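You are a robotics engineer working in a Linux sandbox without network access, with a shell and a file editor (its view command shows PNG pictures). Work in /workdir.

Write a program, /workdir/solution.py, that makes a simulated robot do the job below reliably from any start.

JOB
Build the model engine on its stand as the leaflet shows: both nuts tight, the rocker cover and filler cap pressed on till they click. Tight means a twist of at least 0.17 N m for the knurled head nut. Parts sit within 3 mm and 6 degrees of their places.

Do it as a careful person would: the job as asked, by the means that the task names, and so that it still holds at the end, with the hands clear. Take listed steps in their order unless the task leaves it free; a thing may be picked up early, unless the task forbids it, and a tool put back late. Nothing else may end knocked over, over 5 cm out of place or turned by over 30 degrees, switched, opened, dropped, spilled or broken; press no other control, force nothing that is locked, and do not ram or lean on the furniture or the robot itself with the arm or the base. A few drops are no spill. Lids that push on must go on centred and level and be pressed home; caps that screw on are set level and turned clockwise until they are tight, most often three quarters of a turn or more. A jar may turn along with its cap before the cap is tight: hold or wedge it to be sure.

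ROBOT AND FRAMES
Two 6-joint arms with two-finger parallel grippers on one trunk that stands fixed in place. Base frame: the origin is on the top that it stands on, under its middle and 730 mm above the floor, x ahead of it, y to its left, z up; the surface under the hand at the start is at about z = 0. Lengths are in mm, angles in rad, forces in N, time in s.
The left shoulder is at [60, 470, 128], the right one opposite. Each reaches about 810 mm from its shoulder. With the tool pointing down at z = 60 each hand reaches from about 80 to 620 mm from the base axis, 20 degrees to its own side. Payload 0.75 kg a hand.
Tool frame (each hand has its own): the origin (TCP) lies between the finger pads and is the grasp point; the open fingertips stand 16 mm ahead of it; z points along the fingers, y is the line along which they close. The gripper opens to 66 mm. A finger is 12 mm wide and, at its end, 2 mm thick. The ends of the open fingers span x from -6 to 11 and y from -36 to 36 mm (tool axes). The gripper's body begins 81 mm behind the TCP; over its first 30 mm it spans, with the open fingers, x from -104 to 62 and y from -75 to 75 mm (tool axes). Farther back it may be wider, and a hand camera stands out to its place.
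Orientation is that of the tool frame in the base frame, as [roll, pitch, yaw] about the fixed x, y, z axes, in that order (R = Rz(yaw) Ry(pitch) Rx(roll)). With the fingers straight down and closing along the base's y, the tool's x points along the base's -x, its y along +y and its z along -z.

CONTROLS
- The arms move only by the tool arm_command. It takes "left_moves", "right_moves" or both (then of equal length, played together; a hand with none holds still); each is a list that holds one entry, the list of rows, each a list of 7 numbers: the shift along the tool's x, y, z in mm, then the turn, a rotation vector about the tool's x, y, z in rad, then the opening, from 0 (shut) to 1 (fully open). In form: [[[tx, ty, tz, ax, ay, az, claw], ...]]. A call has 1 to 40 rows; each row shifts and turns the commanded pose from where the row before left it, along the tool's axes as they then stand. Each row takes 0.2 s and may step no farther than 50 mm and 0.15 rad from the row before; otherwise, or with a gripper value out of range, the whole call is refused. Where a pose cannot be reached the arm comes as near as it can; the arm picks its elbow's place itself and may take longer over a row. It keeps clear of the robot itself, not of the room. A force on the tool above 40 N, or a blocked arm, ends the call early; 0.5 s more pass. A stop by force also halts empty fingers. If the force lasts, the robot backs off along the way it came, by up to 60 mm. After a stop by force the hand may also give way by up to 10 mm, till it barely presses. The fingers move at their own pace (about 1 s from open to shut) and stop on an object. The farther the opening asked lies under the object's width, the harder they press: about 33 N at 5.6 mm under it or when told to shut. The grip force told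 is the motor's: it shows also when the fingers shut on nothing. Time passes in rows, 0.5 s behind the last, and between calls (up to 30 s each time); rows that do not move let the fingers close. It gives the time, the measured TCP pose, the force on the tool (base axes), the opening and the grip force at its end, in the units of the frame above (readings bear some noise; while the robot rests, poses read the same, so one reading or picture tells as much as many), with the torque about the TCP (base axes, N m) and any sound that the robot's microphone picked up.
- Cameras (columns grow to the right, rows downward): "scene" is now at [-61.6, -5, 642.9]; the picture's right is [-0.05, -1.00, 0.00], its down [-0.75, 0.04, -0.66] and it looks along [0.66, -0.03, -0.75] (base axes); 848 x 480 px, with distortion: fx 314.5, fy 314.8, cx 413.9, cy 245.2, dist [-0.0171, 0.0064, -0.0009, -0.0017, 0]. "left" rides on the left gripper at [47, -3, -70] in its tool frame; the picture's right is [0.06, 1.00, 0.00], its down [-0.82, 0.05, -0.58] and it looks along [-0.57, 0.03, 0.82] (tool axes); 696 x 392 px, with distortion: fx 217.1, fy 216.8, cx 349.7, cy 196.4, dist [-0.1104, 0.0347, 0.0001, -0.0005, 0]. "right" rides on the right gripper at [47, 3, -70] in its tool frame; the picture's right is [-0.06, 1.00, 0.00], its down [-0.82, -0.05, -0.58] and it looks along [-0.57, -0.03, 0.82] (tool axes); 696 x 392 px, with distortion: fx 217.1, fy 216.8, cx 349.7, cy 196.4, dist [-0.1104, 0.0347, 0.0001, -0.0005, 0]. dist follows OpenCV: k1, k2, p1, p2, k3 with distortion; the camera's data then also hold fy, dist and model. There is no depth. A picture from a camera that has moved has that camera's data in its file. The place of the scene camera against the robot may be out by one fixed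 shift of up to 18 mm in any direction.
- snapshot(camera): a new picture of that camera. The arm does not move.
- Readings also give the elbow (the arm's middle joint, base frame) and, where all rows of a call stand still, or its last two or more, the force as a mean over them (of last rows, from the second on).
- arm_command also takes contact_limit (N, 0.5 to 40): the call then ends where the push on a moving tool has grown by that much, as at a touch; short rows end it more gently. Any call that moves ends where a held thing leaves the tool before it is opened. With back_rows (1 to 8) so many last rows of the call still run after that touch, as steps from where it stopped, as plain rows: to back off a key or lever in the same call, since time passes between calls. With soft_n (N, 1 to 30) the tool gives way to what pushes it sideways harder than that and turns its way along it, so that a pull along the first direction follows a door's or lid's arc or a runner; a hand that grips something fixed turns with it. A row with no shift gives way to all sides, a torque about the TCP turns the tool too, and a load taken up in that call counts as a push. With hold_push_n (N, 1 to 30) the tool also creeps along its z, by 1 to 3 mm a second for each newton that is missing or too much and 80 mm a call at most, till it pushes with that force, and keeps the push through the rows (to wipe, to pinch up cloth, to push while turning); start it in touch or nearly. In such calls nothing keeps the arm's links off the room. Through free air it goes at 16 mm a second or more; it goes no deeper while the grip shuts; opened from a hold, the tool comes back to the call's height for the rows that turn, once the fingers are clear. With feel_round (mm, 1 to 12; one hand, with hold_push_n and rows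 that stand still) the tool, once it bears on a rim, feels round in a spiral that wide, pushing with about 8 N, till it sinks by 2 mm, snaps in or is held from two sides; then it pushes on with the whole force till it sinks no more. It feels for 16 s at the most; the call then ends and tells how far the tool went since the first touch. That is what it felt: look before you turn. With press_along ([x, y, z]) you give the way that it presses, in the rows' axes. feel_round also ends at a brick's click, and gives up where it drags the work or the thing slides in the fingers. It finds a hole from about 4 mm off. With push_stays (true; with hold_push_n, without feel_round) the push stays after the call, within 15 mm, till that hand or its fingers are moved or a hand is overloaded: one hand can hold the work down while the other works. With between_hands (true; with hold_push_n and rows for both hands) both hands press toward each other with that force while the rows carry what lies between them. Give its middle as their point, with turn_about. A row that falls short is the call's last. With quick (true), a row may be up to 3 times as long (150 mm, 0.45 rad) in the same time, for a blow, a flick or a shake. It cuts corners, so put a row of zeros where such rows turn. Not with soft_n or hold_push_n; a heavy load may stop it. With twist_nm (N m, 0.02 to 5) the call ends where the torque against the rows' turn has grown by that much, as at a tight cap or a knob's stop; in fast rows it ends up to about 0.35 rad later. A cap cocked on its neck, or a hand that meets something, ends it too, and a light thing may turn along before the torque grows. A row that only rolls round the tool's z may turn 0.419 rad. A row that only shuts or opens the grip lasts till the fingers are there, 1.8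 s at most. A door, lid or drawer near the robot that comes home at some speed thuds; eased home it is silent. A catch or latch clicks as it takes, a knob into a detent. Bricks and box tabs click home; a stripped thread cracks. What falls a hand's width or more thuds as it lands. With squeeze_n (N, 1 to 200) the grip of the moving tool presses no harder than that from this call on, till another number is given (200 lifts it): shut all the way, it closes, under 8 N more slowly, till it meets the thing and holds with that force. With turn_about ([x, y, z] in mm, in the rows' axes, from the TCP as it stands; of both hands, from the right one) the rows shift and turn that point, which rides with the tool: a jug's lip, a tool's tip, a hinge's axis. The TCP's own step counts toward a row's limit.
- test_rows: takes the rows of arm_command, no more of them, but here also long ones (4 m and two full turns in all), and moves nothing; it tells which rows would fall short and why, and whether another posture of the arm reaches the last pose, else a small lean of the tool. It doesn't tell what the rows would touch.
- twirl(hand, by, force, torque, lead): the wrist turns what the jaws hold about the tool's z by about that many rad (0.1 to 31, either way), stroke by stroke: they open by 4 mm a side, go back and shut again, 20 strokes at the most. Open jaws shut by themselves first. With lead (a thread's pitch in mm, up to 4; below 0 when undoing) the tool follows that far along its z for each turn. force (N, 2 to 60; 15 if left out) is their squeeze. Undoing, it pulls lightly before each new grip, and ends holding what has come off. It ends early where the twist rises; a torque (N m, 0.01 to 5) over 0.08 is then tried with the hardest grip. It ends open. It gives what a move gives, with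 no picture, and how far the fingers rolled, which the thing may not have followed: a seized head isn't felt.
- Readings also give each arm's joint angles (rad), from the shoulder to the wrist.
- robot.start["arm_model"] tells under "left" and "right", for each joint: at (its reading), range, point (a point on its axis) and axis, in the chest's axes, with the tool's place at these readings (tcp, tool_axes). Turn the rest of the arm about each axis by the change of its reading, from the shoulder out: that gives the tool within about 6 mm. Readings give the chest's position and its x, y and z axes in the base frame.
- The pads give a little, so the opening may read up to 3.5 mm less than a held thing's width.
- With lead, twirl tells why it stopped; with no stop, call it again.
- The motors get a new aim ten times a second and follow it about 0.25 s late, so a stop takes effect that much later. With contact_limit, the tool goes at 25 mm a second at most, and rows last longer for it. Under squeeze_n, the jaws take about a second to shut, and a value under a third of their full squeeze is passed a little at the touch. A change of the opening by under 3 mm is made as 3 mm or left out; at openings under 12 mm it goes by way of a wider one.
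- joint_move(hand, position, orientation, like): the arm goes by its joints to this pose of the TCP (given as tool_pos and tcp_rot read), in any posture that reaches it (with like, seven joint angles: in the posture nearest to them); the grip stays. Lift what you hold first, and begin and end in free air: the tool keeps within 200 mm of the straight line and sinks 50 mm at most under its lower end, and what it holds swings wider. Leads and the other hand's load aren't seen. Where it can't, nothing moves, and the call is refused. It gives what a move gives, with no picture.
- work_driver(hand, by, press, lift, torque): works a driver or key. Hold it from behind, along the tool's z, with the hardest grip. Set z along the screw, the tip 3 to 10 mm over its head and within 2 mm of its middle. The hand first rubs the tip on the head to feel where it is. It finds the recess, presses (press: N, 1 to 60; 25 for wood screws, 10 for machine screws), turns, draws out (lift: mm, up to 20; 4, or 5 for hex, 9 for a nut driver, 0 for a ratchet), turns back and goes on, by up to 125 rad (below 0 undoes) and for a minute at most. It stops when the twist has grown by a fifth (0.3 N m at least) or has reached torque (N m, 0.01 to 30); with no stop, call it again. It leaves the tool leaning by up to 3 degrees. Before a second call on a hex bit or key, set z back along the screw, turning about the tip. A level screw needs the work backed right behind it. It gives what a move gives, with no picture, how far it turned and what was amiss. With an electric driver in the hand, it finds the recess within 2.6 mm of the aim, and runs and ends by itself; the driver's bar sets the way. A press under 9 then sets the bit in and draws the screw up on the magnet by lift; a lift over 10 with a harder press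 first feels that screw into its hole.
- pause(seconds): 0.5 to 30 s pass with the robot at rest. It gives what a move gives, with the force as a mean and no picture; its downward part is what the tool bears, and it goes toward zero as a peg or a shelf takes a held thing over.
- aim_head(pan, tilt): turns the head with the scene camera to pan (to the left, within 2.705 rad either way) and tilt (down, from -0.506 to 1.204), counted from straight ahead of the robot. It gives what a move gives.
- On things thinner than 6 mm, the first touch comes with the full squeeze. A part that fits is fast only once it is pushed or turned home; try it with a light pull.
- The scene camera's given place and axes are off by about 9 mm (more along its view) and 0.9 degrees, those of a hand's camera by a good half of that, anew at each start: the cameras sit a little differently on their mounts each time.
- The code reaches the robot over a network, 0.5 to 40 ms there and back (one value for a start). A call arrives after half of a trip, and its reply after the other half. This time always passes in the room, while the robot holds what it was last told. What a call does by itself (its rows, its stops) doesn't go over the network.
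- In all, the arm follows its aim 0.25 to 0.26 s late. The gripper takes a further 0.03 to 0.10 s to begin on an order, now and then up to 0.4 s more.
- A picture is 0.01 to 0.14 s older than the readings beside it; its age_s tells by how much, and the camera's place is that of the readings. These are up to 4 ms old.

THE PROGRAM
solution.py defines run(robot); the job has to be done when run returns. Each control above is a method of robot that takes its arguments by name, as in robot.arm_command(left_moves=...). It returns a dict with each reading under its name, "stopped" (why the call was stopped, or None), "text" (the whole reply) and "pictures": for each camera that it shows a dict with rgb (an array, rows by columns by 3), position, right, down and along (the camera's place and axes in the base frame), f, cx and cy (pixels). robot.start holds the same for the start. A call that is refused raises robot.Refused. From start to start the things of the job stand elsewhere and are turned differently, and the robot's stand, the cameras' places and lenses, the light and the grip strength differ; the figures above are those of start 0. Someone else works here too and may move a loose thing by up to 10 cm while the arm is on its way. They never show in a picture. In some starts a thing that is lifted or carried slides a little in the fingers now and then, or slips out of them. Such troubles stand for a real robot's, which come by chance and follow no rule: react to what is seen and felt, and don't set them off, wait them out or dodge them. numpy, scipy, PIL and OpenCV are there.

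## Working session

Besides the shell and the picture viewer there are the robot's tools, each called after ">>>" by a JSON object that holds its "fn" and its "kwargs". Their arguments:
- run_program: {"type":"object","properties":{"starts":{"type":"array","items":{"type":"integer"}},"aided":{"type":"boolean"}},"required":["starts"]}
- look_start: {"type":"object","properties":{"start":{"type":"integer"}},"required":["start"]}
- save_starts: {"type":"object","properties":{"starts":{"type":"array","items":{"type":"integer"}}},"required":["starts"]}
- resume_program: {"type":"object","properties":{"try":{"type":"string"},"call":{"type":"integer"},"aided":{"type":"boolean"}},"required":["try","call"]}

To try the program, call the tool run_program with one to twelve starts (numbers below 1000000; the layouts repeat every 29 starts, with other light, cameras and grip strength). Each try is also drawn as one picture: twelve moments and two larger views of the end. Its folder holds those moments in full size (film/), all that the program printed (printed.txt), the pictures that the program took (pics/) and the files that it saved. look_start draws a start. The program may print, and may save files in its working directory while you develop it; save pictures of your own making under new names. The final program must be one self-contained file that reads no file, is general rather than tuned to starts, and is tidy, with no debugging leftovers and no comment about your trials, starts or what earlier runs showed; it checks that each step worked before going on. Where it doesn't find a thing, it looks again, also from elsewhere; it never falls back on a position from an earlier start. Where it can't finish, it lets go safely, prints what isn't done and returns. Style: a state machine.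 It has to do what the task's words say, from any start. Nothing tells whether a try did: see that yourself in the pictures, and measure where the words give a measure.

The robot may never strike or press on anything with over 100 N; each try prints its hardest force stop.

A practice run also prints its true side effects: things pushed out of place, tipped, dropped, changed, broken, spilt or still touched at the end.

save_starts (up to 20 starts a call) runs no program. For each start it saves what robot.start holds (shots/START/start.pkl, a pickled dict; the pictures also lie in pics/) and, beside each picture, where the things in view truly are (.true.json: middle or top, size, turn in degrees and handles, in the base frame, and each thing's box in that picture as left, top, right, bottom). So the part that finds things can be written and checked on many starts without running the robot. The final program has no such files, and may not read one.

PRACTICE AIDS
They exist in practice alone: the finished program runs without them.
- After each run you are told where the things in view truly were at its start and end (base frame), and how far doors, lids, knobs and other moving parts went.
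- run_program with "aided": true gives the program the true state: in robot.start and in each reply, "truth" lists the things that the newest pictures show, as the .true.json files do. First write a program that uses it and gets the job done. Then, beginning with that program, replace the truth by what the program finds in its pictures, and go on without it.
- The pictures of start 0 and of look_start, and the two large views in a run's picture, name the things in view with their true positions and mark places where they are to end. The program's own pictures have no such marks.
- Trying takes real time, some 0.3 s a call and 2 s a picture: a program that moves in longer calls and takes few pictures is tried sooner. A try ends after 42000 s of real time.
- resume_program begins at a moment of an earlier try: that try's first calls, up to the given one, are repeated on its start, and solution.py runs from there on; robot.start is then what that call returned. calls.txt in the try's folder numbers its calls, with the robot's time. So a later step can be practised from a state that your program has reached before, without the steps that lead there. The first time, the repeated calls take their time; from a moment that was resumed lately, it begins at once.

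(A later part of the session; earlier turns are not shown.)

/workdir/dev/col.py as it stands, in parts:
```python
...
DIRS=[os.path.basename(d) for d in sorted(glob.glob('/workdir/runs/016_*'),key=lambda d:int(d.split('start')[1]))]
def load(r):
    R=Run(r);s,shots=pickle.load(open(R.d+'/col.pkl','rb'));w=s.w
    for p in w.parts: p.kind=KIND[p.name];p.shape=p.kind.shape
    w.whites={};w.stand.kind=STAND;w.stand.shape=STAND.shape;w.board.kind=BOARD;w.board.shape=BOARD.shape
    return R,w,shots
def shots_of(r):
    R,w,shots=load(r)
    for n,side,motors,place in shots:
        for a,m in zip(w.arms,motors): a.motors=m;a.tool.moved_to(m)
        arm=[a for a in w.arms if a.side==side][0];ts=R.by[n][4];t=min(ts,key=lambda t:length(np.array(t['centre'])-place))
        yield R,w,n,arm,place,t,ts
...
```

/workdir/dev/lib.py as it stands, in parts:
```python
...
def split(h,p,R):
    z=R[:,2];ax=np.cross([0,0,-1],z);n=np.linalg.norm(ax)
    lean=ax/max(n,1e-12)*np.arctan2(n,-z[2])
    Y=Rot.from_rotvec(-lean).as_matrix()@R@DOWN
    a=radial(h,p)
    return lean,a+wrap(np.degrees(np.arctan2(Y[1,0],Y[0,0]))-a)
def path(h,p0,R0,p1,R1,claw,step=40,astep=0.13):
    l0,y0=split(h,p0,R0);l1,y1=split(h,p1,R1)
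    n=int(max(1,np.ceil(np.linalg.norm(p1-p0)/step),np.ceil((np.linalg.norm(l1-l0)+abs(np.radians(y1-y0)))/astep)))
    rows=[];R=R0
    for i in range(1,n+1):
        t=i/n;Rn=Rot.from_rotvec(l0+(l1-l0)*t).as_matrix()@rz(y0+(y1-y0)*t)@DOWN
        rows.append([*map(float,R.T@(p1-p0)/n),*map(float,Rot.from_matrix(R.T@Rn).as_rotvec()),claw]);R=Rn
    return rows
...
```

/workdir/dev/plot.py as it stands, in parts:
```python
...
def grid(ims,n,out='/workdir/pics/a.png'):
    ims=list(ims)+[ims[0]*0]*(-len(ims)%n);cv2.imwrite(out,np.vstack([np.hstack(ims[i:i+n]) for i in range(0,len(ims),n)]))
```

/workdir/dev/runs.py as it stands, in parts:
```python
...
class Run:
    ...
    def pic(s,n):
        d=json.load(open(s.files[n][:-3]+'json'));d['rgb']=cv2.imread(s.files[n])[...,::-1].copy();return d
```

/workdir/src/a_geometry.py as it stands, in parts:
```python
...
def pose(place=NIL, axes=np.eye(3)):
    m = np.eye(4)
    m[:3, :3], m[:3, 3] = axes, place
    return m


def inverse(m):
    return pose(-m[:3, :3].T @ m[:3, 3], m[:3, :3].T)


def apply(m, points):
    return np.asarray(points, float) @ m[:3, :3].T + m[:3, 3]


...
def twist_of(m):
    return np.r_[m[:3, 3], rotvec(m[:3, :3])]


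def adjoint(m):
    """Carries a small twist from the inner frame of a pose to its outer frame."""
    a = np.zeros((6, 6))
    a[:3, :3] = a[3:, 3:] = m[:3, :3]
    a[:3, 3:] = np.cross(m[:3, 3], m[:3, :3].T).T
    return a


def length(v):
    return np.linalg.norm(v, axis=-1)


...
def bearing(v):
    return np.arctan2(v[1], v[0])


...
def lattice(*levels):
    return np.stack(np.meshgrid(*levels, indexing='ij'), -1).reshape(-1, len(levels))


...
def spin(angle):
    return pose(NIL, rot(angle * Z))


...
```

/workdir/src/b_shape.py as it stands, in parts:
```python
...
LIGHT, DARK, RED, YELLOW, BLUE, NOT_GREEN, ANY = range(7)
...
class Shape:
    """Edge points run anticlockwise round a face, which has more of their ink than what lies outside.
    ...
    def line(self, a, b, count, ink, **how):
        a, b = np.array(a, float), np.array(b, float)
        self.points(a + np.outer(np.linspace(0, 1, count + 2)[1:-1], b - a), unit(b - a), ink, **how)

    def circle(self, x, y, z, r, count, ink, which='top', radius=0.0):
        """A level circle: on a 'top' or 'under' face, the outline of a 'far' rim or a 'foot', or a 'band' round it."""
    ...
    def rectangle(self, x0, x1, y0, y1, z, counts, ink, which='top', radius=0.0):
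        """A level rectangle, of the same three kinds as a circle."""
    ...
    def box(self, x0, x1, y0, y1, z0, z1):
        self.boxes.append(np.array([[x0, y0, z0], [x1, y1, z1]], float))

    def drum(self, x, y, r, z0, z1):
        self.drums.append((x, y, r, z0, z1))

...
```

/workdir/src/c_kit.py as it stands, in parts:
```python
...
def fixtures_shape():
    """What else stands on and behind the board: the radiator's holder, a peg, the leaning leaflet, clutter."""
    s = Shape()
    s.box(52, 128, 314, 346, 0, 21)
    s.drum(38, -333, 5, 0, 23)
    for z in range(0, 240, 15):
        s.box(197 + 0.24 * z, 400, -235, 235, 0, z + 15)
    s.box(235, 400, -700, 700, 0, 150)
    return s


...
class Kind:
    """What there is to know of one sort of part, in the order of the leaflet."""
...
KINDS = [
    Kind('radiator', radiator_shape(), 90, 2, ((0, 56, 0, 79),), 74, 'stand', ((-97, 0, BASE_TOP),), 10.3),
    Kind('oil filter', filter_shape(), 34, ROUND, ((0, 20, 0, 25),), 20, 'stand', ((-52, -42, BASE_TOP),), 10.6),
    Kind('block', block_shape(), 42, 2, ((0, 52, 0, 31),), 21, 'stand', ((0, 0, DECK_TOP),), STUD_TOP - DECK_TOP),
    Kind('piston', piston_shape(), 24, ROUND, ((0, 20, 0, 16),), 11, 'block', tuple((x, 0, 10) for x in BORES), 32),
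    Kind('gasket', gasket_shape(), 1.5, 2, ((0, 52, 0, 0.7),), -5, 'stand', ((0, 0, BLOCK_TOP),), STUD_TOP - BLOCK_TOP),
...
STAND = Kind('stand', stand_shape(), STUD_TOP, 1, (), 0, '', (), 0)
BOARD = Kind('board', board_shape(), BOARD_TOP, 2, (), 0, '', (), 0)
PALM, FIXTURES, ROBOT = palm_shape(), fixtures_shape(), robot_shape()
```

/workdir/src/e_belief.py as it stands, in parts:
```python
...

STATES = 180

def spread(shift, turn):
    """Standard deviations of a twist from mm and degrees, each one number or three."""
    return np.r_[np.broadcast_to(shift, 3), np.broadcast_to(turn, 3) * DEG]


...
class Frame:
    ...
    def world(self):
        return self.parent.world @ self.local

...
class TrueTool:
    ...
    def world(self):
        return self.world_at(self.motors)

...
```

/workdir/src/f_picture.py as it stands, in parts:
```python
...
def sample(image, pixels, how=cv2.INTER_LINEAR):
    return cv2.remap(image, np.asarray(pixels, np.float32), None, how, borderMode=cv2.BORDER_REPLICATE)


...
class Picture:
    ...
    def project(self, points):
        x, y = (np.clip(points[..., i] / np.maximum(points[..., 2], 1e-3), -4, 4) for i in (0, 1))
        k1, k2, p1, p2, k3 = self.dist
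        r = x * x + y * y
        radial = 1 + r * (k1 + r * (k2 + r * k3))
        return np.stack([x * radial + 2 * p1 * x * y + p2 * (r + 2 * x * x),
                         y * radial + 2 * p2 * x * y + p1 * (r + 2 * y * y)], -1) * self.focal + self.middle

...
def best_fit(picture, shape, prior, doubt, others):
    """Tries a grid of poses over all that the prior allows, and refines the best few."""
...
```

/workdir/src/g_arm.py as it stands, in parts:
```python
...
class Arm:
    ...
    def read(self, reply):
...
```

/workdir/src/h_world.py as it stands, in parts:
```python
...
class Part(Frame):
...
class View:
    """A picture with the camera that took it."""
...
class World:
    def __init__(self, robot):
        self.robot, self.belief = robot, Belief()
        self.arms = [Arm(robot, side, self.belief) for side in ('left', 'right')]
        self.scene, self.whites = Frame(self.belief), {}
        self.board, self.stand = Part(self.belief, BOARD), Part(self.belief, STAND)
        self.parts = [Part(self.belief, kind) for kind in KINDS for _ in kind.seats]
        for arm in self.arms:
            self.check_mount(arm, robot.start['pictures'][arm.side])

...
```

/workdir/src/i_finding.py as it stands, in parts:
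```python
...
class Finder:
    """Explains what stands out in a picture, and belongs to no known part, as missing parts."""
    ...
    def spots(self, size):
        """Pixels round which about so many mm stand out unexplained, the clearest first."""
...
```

```bash
cd /workdir; cat dev/runs.py dev/ov.py dev/plot.py dev/tab.py; cat solution.py; ls shots/0 shots/0/pics; ls runs/016_start1
```

```text
import glob,pickle,json,cv2,numpy as np,os
def rundir(r): return f'/workdir/runs/{r}' if os.path.isdir(f'/workdir/runs/{r}') else sorted(glob.glob(f'/workdir/runs/{r}*'))[-1]
class Run:
    def __init__(s,r):
        s.d=rundir(r);s.calls,s.views=pickle.load(open(s.d+'/rec.pkl','rb'));s.by={c[0]:c for c in s.calls}
        fs=sorted(glob.glob(s.d+'/pics/*.png'),key=lambda f:int(os.path.basename(f).split('_')[0]));sn=[c[0] for c in s.calls if c[1]=='snapshot'];s.files=dict(zip(sn,fs[len(fs)-len(sn):]))
    def pic(s,n):
        d=json.load(open(s.files[n][:-3]+'json'));d['rgb']=cv2.imread(s.files[n])[...,::-1].copy();return d
# usage: ov.py run [-z zoom] [-c cols] [-p partname] [-n] calls...
import sys,pickle,glob,cv2,numpy as np,argparse
sys.path.insert(0,'/workdir/dev')
from plot import grid
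ap=argparse.ArgumentParser();ap.add_argument('run');ap.add_argument('calls',nargs='+');ap.add_argument('-z',type=float,default=1);ap.add_argument('-c',type=int,default=2);ap.add_argument('-p');ap.add_argument('-n',action='store_true');ap.add_argument('-s',type=int,default=400);a=ap.parse_args()
from runs import Run;R=Run(a.run);V={v[0]:v for v in R.views};ims=[];ns=[]
for c in a.calls: ns+=[n for n in V if int(c.split('-')[0])<=n<=int(c.split('-')[-1])]
for n in ns:
    _,cam,fs=V[n][:3];im=cv2.imread(R.files[n]);im=(255*(im/255.)**.75).astype(np.uint8);z=a.z;o=np.zeros(2);size=(int(696*z),int(392*z))
    if cam=='scene': o=np.array([76,44.])
    if a.p:
        f=[f for f in fs if a.p in f[0]];size=(a.s,a.s);o=((f[0][1].min(0)+f[0][1].max(0))/2 if f else np.array([348,150]))-a.s/2/z
    im=cv2.warpAffine(im,np.array([[z,0,-o[0]*z],[0,z,-o[1]*z]],float),size,flags=cv2.INTER_CUBIC if z>1 else cv2.INTER_AREA)
    for f in ([] if a.n else fs):
        for p,h in zip((f[1]-o)*z,f[2] if f[2] is not None else np.ones(len(f[1]))): cv2.circle(im,(int(p[0]*16),int(p[1]*16)),12 if z<=1 else 18,((0,255,0) if f[6] is not False else (0,255,255)) if h>.5 else (255,0,255),-1,cv2.LINE_AA,4)
    if cam!='scene': im=cv2.rotate(im,cv2.ROTATE_180)
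    cv2.putText(im,str(n),(4,16),0,.6,(0,255,255),2);ims.append(im)
grid(ims,min(a.c,len(ims)))
import numpy as np,cv2
COL=[(200,0,0),(0,0,220),(0,150,0),(0,140,220),(150,0,150),(120,120,0),(0,0,0)]
def plot(series,title='',w=480,h=240,line=True):
    im=np.full((h,w,3),255,np.uint8);S=[(np.arange(len(s)),np.array(s)) if not isinstance(s,tuple) else (np.array(s[0]),np.array(s[1])) for s in series]
    x0,x1=min(s[0].min() for s in S),max(s[0].max() for s in S);y0,y1=min(s[1].min() for s in S),max(s[1].max() for s in S)
    f=lambda x,y:np.c_[40+(x-x0)/(x1-x0+1e-9)*(w-50),h-18-(y-y0)/(y1-y0+1e-9)*(h-36)].astype(np.int32)
    if y0<0<y1: cv2.polylines(im,[f(np.array([x0,x1]),np.zeros(2))],0,(180,180,180))
    for s,c in zip(S,COL):
        p=f(*s)
        if line: cv2.polylines(im,[p],0,c,1,cv2.LINE_AA)
        for a in p: cv2.circle(im,tuple(map(int,a)),2,c,-1)
    for t,p in((title,(60,12)),(f'{y1:.3g}',(0,22)),(f'{y0:.3g}',(0,h-18)),(f'{x0:.3g}',(40,h-3)),(f'{x1:.3g}',(w-40,h-3))): cv2.putText(im,t,p,0,.4,(0,0,0))
    return im
def grid(ims,n,out='/workdir/pics/a.png'):
    ims=list(ims)+[ims[0]*0]*(-len(ims)%n);cv2.imwrite(out,np.vstack([np.hstack(ims[i:i+n]) for i in range(0,len(ims),n)]))
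import json,glob,sys
for s in list(range(32))+[58,59]:
    T={}
    for c in ['scene','left','right']:
        try: d=json.load(open(f'shots/{s}/pics/000_{c}.true.json'))
        except: continue
        for t in d['things']:
            T[(t['name'],tuple(t['centre']))]=t
    print('==',s,len(T))
    o=[]
    for (n,c),t in sorted(T.items()):
        n=n.replace('model ','').split()
        n=n[-1] if n[-1] not in('core',) else n[0]
        o.append(f"{n}({c[0]:.0f},{c[1]:.0f},{c[2]:.0f}"+(f" y{t['yaw']:.0f}" if n in('stand','block','gasket','head','cover','radiator') or t['tilt'] else '')+(f" T{t['tilt']}" if t['tilt'] else '')+")")
    print(' '.join(o))
import sys; sys.path[:0]=['/workdir/dev']
import harness,x_col
def run(robot): harness.main(robot,x_col.body)
shots/0:
pics
start.pkl

shots/0/pics:
000_left.json
000_left.png
000_left.true.json
000_right.json
000_right.png
000_right.true.json
000_scene.json
000_scene.png
000_scene.true.json
calls.txt
ck
col.pkl
film
film.png
log.txt
pics
printed.txt
rec.pkl
solution.py
```

```bash
cd /workdir; cat > dev/t_mask.py <<'E'
from col import *
SM=[k for k in KINDS if k.ways==ROUND or k.name=='rocker cover'];ims=[]
for a in sys.argv[1:]:
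    st,ns=a.split(':');ns=list(map(int,ns.split(',')))
    for R,w,n,arm,place,t,ts in shots_of('016_start'+st):
        if n not in ns: continue
        for p in w.parts:
            if p.kind in SM: p.found=False
        v=View(w,arm.camera,R.pic(n));f=Finder(v,240);spots=f.spots(20)
        im=np.ascontiguousarray(R.pic(n)['rgb'][...,::-1]);m=cv2.cvtColor((np.clip(f.contrast/10-1.2,0,1)*255).astype('u1'),cv2.COLOR_GRAY2BGR);m[f.known>0]=m[f.known>0]//3+np.uint8([80,0,0])
        for s in spots: cv2.circle(m,s,4,(0,0,255),-1)
        ims+=[im,m]
grid(ims,2)
E
OMP_NUM_THREADS=1 python3 dev/t_mask.py 1:31,33,39
```

```text
(no output)
```

View /workdir/pics/a.png

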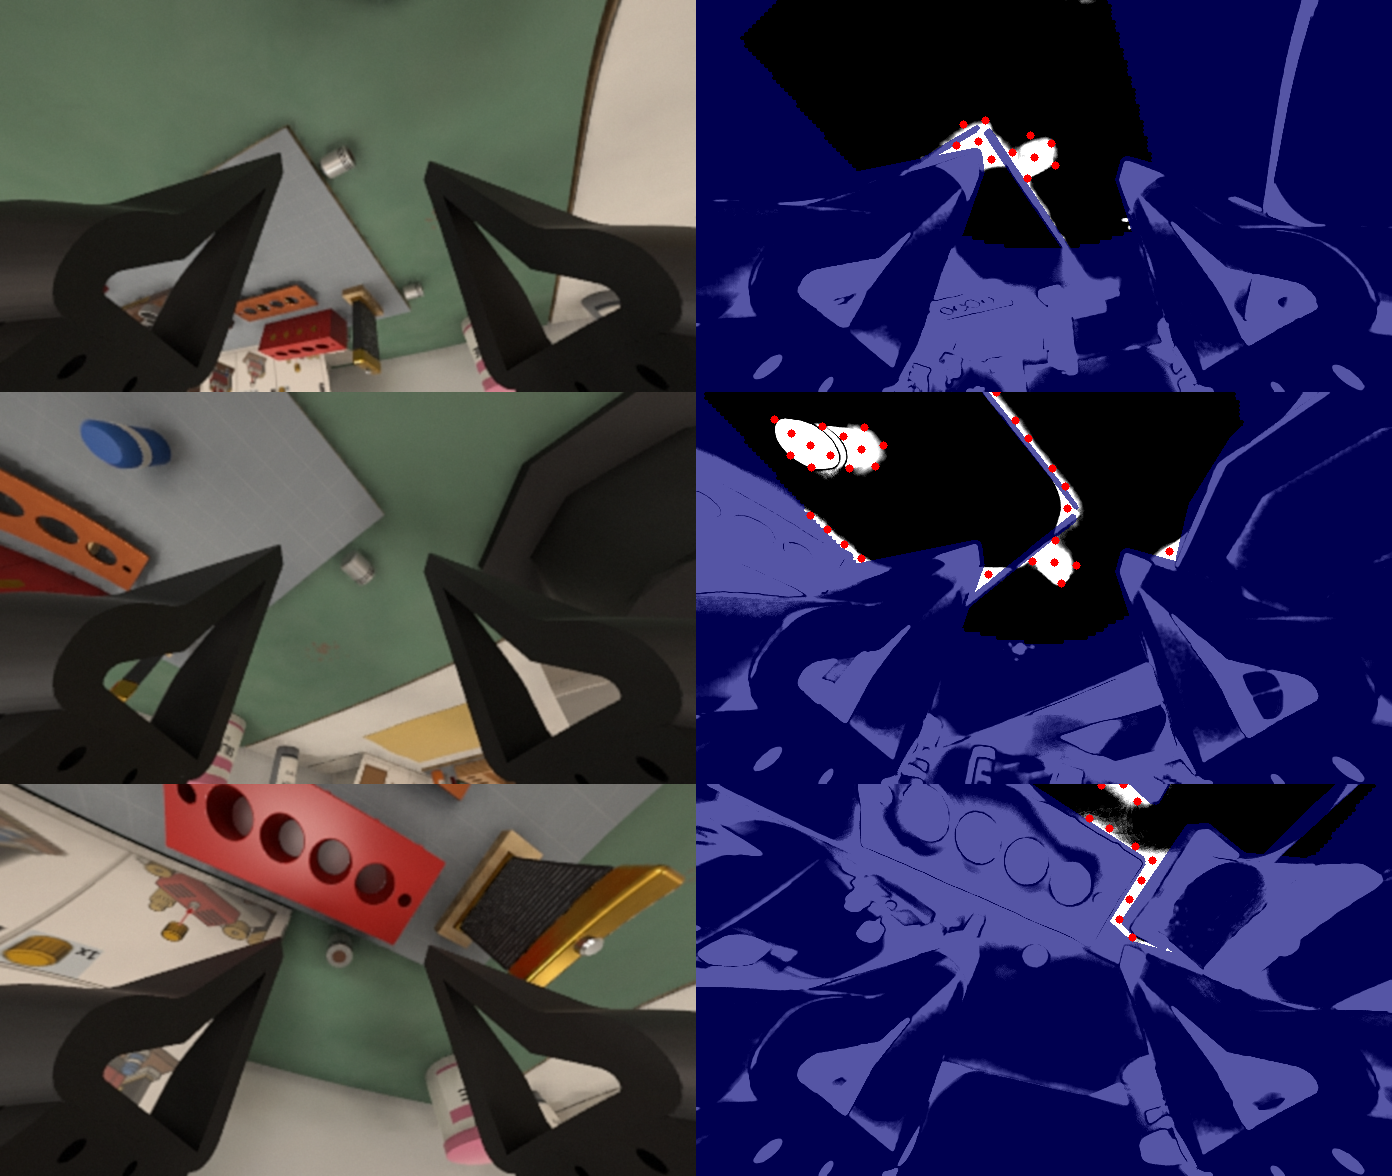

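```bash
cd /workdir; cat > dev/t_rect.py <<'E'
from col import *
ims=[]
for r in DIRS:
    R,w,shots=load(r);n=[v[0] for v in R.views if v[1]=='scene'][-1];p=Picture(R.pic(n))
    xs,ys=np.arange(300,-240,-1.5),np.arange(500,-500,-1.5)
    im=sample(p.rgb,p.project(apply(inverse(w.scene.world)@w.board.world,lattice(xs,ys,[0]))).reshape(len(xs),-1,2))[...,::-1].astype('u1').copy()
    f=lambda x,y:(int((500-y)/1.5),int((300-x)/1.5))
    cv2.rectangle(im,f(160,380),f(-160,-380),(0,255,255));cv2.line(im,f(197,235),f(197,-235),(0,0,255));cv2.putText(im,r[9:],(2,15),0,.6,(0,255,255));ims.append(im)
grid(ims[:8],2)
E
OMP_NUM_THREADS=1 python3 dev/t_rect.py
```

```text
(no output)
```

View /workdir/pics/a.png

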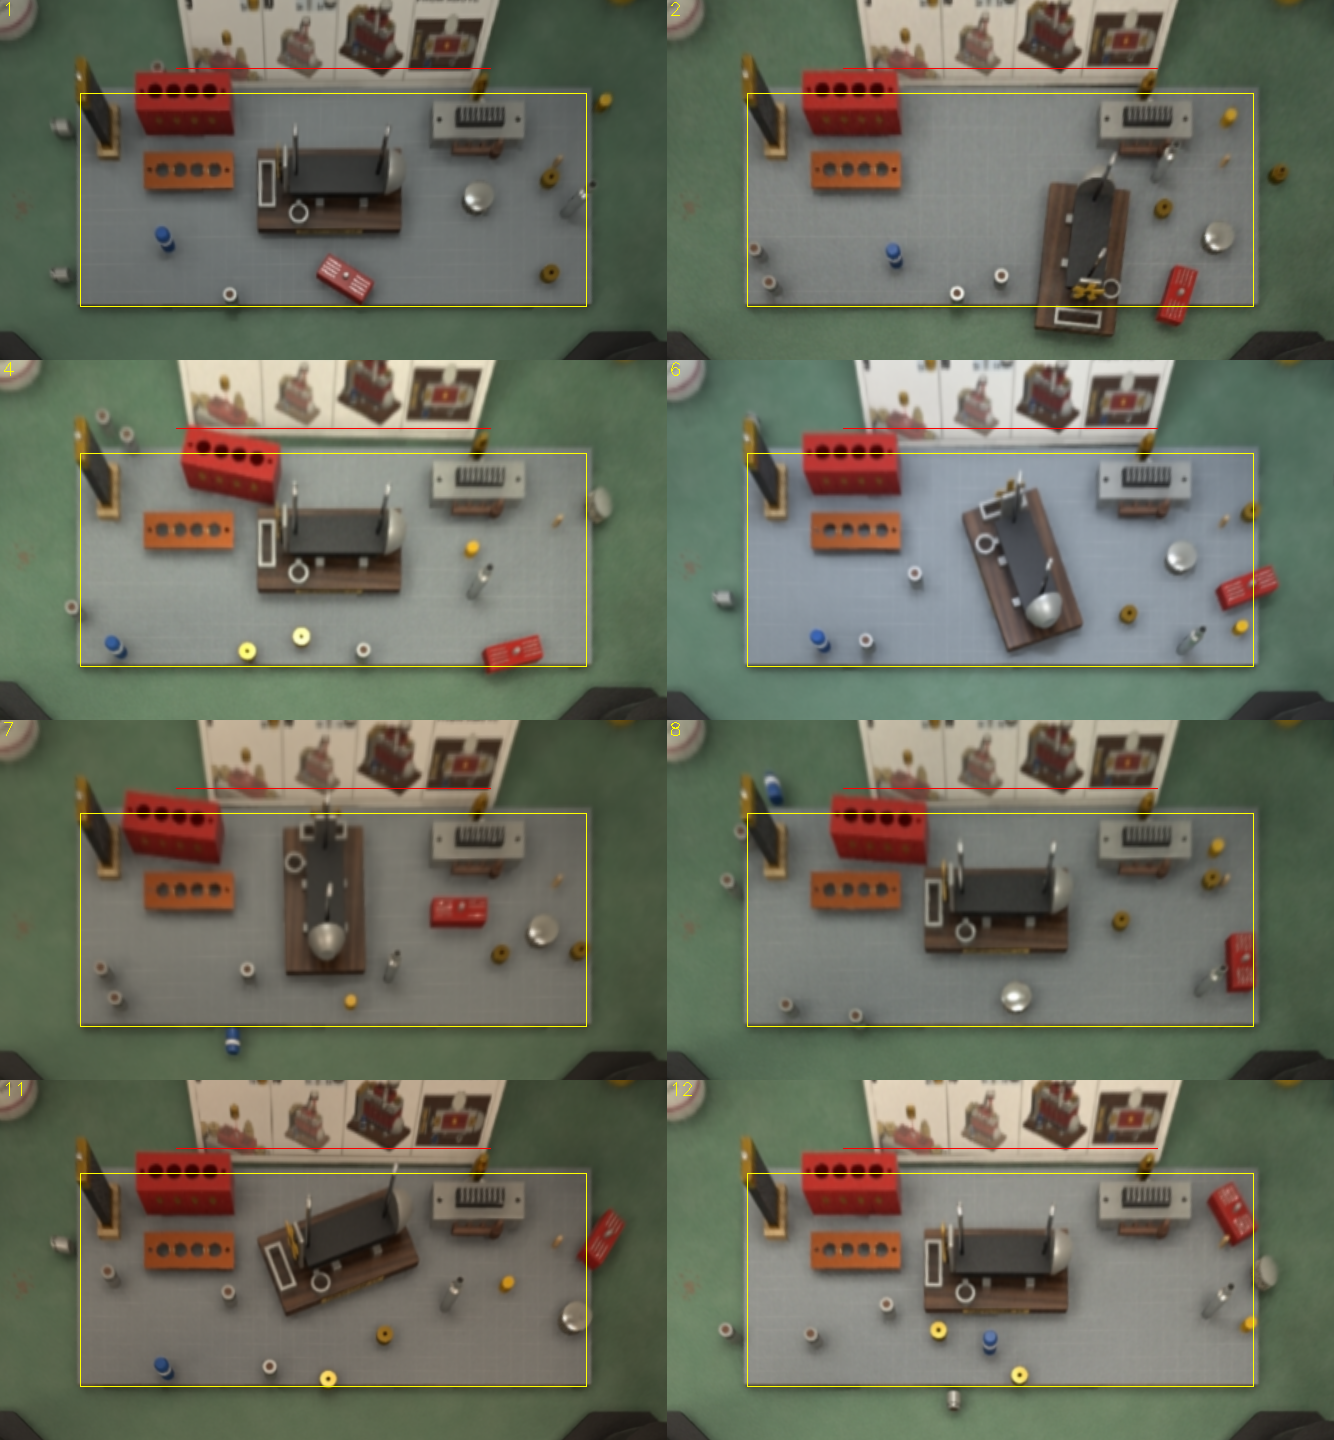

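```bash
cd /workdir; python3 -c "
import json
d=json.load(open('shots/7/pics/000_scene.true.json'));print(d.keys());print(sorted({t['name'] for t in d['things']}))"; cat > dev/g_leaf.py <<'E'
from col import *
R,w,shots=load('016_start7');ims=[]
for v in R.views:
    if v[0] in map(int,sys.argv[1:]):
        im=np.ascontiguousarray(R.pic(v[0])['rgb'][:392,:696,::-1]);cv2.putText(im,str(v[0]),(2,15),0,.6,(0,255,255));ims.append(im)
print([(v[0],v[1][0]) for v in R.views]);grid(ims,2)
E
python3 dev/g_leaf.py 4 6 8 12
```

```text
dict_keys(['time_s', 'things'])
['engine display stand', 'engine project board', 'knurled head nut', 'model air cleaner', 'model cylinder head', 'model engine block', 'model exhaust stack', 'model filler cap', 'model head gasket', 'model oil filter', 'model piston', 'model radiator core', 'model rocker cover']
[(4, 's'), (6, 'l'), (8, 'l'), (10, 'l'), (12, 'l'), (15, 'l'), (18, 'r'), (20, 'r'), (22, 'r'), (24, 'r'), (27, 'r'), (29, 's'), (31, 'l'), (33, 'l'), (35, 'l'), (38, 'r'), (41, 'l'), (44, 'r'), (46, 'r'), (48, 'r'), (50, 'r'), (52, 'r'), (54, 'r'), (56, 'r')]
```

View /workdir/pics/a.png

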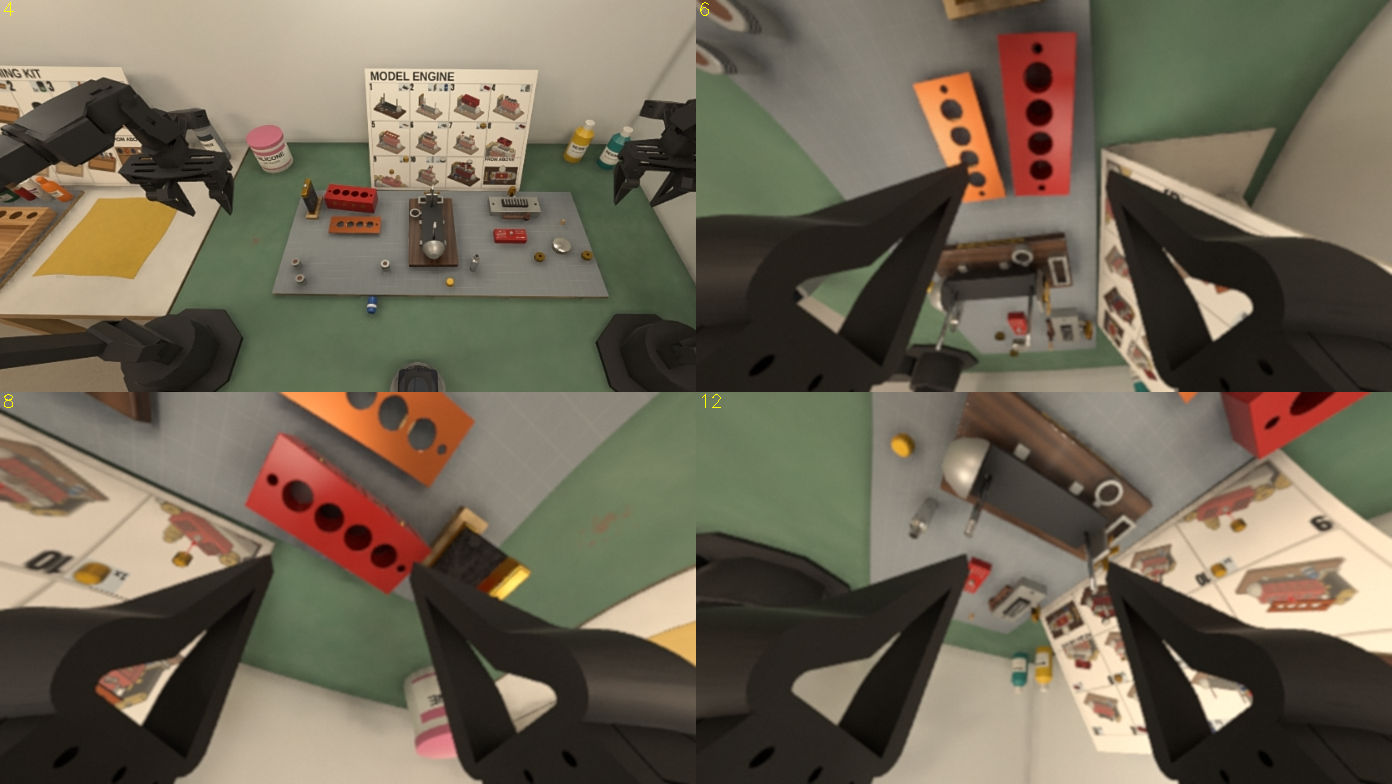

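```bash
cd /workdir; cat > dev/g_leaf.py <<'E'
from col import *
from scipy.optimize import least_squares
for r in DIRS:
    R,w,shots=load(r);d=R.pic(4);p=Picture(d);into=inverse(w.scene.world)@w.board.world
    g=p.rgb.mean(2)
    def shape(W,H,L):
        s=Shape();top=H*np.array([np.sin(L),0,np.cos(L)]);c=[W*Y,-W*Y,-W*Y+top,W*Y+top]
        for i in range(4): s.line(c[i],c[(i+1)%4],40,LIGHT)
        return s
    if r==DIRS[0] or 1:
        if r[9:]=='7':
            uv=np.array([(371,189),(521,190),(538,69),(365,68)])
            def res(x):
                top=x[4]*np.array([np.sin(x[5]),0,np.cos(x[5])]);W=x[3]
                return (p.project(apply(into@pose((x[0],x[1],0))@spin(x[2]),[W*Y,-W*Y,-W*Y+top,W*Y+top]))-uv).ravel()
            o=least_squares(res,[170,0,0,200,300,.3]);print(o.x*(1,1,57.3,1,1,57.3),o.fun)
E
python3 dev/g_leaf.py
```

```text
[173.5 -30.3  -0.1 216.1 304.4  33.3] [ 0.1 -0.1  0.1  0.1 -0.1 -0.  -0.1  0. ]
```

```bash
cd /workdir; cat > dev/g_leaf.py <<'E'
from col import *
def shape(W,H,L):
    s=Shape();top=H*np.array([np.sin(L),0,np.cos(L)]);c=[W*Y,-W*Y,-W*Y+top,W*Y+top]
    for i in range(4): s.line(c[i],c[(i+1)%4],40,LIGHT)
    return s
S=shape(216,304,33.3*DEG)
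for r in DIRS:
    R,w,shots=load(r);d=R.pic(4);p=Picture(d);into=inverse(w.scene.world)@w.board.world
    f=best_fit(p,S,into@pose((178,-15,0)),np.diag(spread((10,25,2),(.1,2,1.5))**2),())
    print(r,f.share,twist_of(inverse(into)@f.relative)*(1,1,1,57,57,57),w.board.world[:2,3],bearing(w.board.world[:3,0])/DEG)
E
python3 dev/g_leaf.py
```

```text
016_start1 0.7590047231366406 [172.4  -1.7  -0.9   0.2  -0.8   0.5] [361.1 -47.5] 0.24868988554060867
016_start2 0.7652730970315874 [178.7 -18.8  -2.2   0.5  -1.9   1.7] [360.5 -45.9] -0.16205438220683147
016_start4 0.7042065699356911 [192.7   1.7  -2.5   0.1  -1.5  -0.8] [351.1 -44.3] 0.8452311435173767
016_start6 0.7812089494748972 [176.8 -16.2  -2.2   0.2  -0.9   1.4] [362.3 -46.9] -0.023559853091468887
016_start7 0.8321621721650176 [176.6 -29.   -2.9   0.5  -1.4   0.6] [362.5 -46.5] 0.042080390768077
016_start8 0.7720057784348068 [177.7 -22.7  -3.4   0.4  -1.4   1.4] [362.5 -46.4] -0.057967902438629315
016_start11 0.8896170668446136 [191.4 -11.7  -2.2   0.   -2.7  -0.6] [361.6 -46.6] -0.34418418007543883
016_start12 0.7074596998684927 [182.1 -28.5  -1.7   0.7  -0.9   1.5] [362.5 -45.5] 0.07695577985668371
016_start20 0.7772677678178175 [180.4 -30.7  -1.2   0.4  -0.8   1.1] [361.7 -46. ] -0.013408220923758382
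016_start22 0.698775025203968 [186.    0.3  -2.1   0.2  -0.7  -1.2] [347.2 -54.8] 1.3798935312443257
016_start24 0.6788105997562004 [183.4 -11.9  -2.1   0.8  -1.4   1.3] [361.3 -47.1] 0.15425790321612184
016_start28 0.6902395632339224 [194.4  31.5  -0.8   0.4  -0.9  -0.3] [353.1 -57. ] 1.474921942227711
```

```bash
cd /workdir; python3 - <<'E'
import re
def sub(p,a,b,n=1):
    s=open(p).read();assert a in s,(p,a);open(p,'w').write(s.replace(a,b) if n==0 else s.replace(a,b,n))
sub('src/c_kit.py','''    """What else stands on and behind the board: the radiator's holder, a peg, the leaning leaflet, clutter."""
    s = Shape()
    s.box(52, 128, 314, 346, 0, 21)
    s.drum(38, -333, 5, 0, 23)
    for z in range(0, 240, 15):
        s.box(197 + 0.24 * z, 400, -235, 235, 0, z + 15)
    s.box(235, 400, -700, 700, 0, 150)
    return s
''','''    """What is fixed to the board: the radiator's holder and a peg."""
    s = Shape()
    s.box(52, 128, 314, 346, 0, 21)
    s.drum(38, -333, 5, 0, 23)
    return s


def leaflet_shape():
    """The card that leans back from its foot behind the board."""
    s = Shape()
    top = np.array([161.0, 0.0, 256.0])
    corners = [216 * Y, -216 * Y, top - 216 * Y, top + 216 * Y]
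    for i in range(4):
        s.line(corners[i], corners[(i + 1) % 4], 40, LIGHT)
    for step in range(24):
        s.box(top[0] * step / 24, top[0], -216, 216, 0, top[2] * (step + 1) / 24)
    return s
''')
sub('src/c_kit.py',"PALM, FIXTURES","LEAFLET = Kind('leaflet', leaflet_shape(), 0, 1, (), 0, '', (), 0)\nPALM, FIXTURES")
sub('src/a_geometry.py','''def length(v):
    return np.linalg.norm(v, axis=-1)
''','''def cross(a, b):
    return a[..., [1, 2, 0]] * b[..., [2, 0, 1]] - a[..., [2, 0, 1]] * b[..., [1, 2, 0]]


def length(v):
    return np.sqrt(np.einsum('...i,...i', v, v))
''')
import glob
for p in glob.glob('src/*.py'):
    s=open(p).read();open(p,'w').write(s.replace('np.cross(','cross('))
sub('src/h_world.py','self.board, self.stand = Part(self.belief, BOARD), Part(self.belief, STAND)','self.board, self.leaflet, self.stand = (Part(self.belief, kind) for kind in (BOARD, LEAFLET, STAND))')
sub('src/e_belief.py','STATES = 180','STATES = 180')
E
python3 - <<'E'
import sys;sys.path[:0]=['/workdir/src']
from c_kit import *
print(2*(6+18+6)+6+18+6*sum(len(k.seats) for k in KINDS))
import timeit
a=np.random.rand(6,3);print(timeit.timeit(lambda:cross(a,a),number=10000),timeit.timeit(lambda:np.cross(a,a),number=10000))
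E
cat > dev/sub.py <<'E'
def sub(p,a,b,n=1):
    p='/workdir/src/'+p+'.py' if '/' not in p else p
    s=open(p).read();assert a in s,(p,a);open(p,'w').write(s.replace(a,b) if n==0 else s.replace(a,b,n))
E
```

```text
174
0.13251092699829314 0.24369442699935462
```

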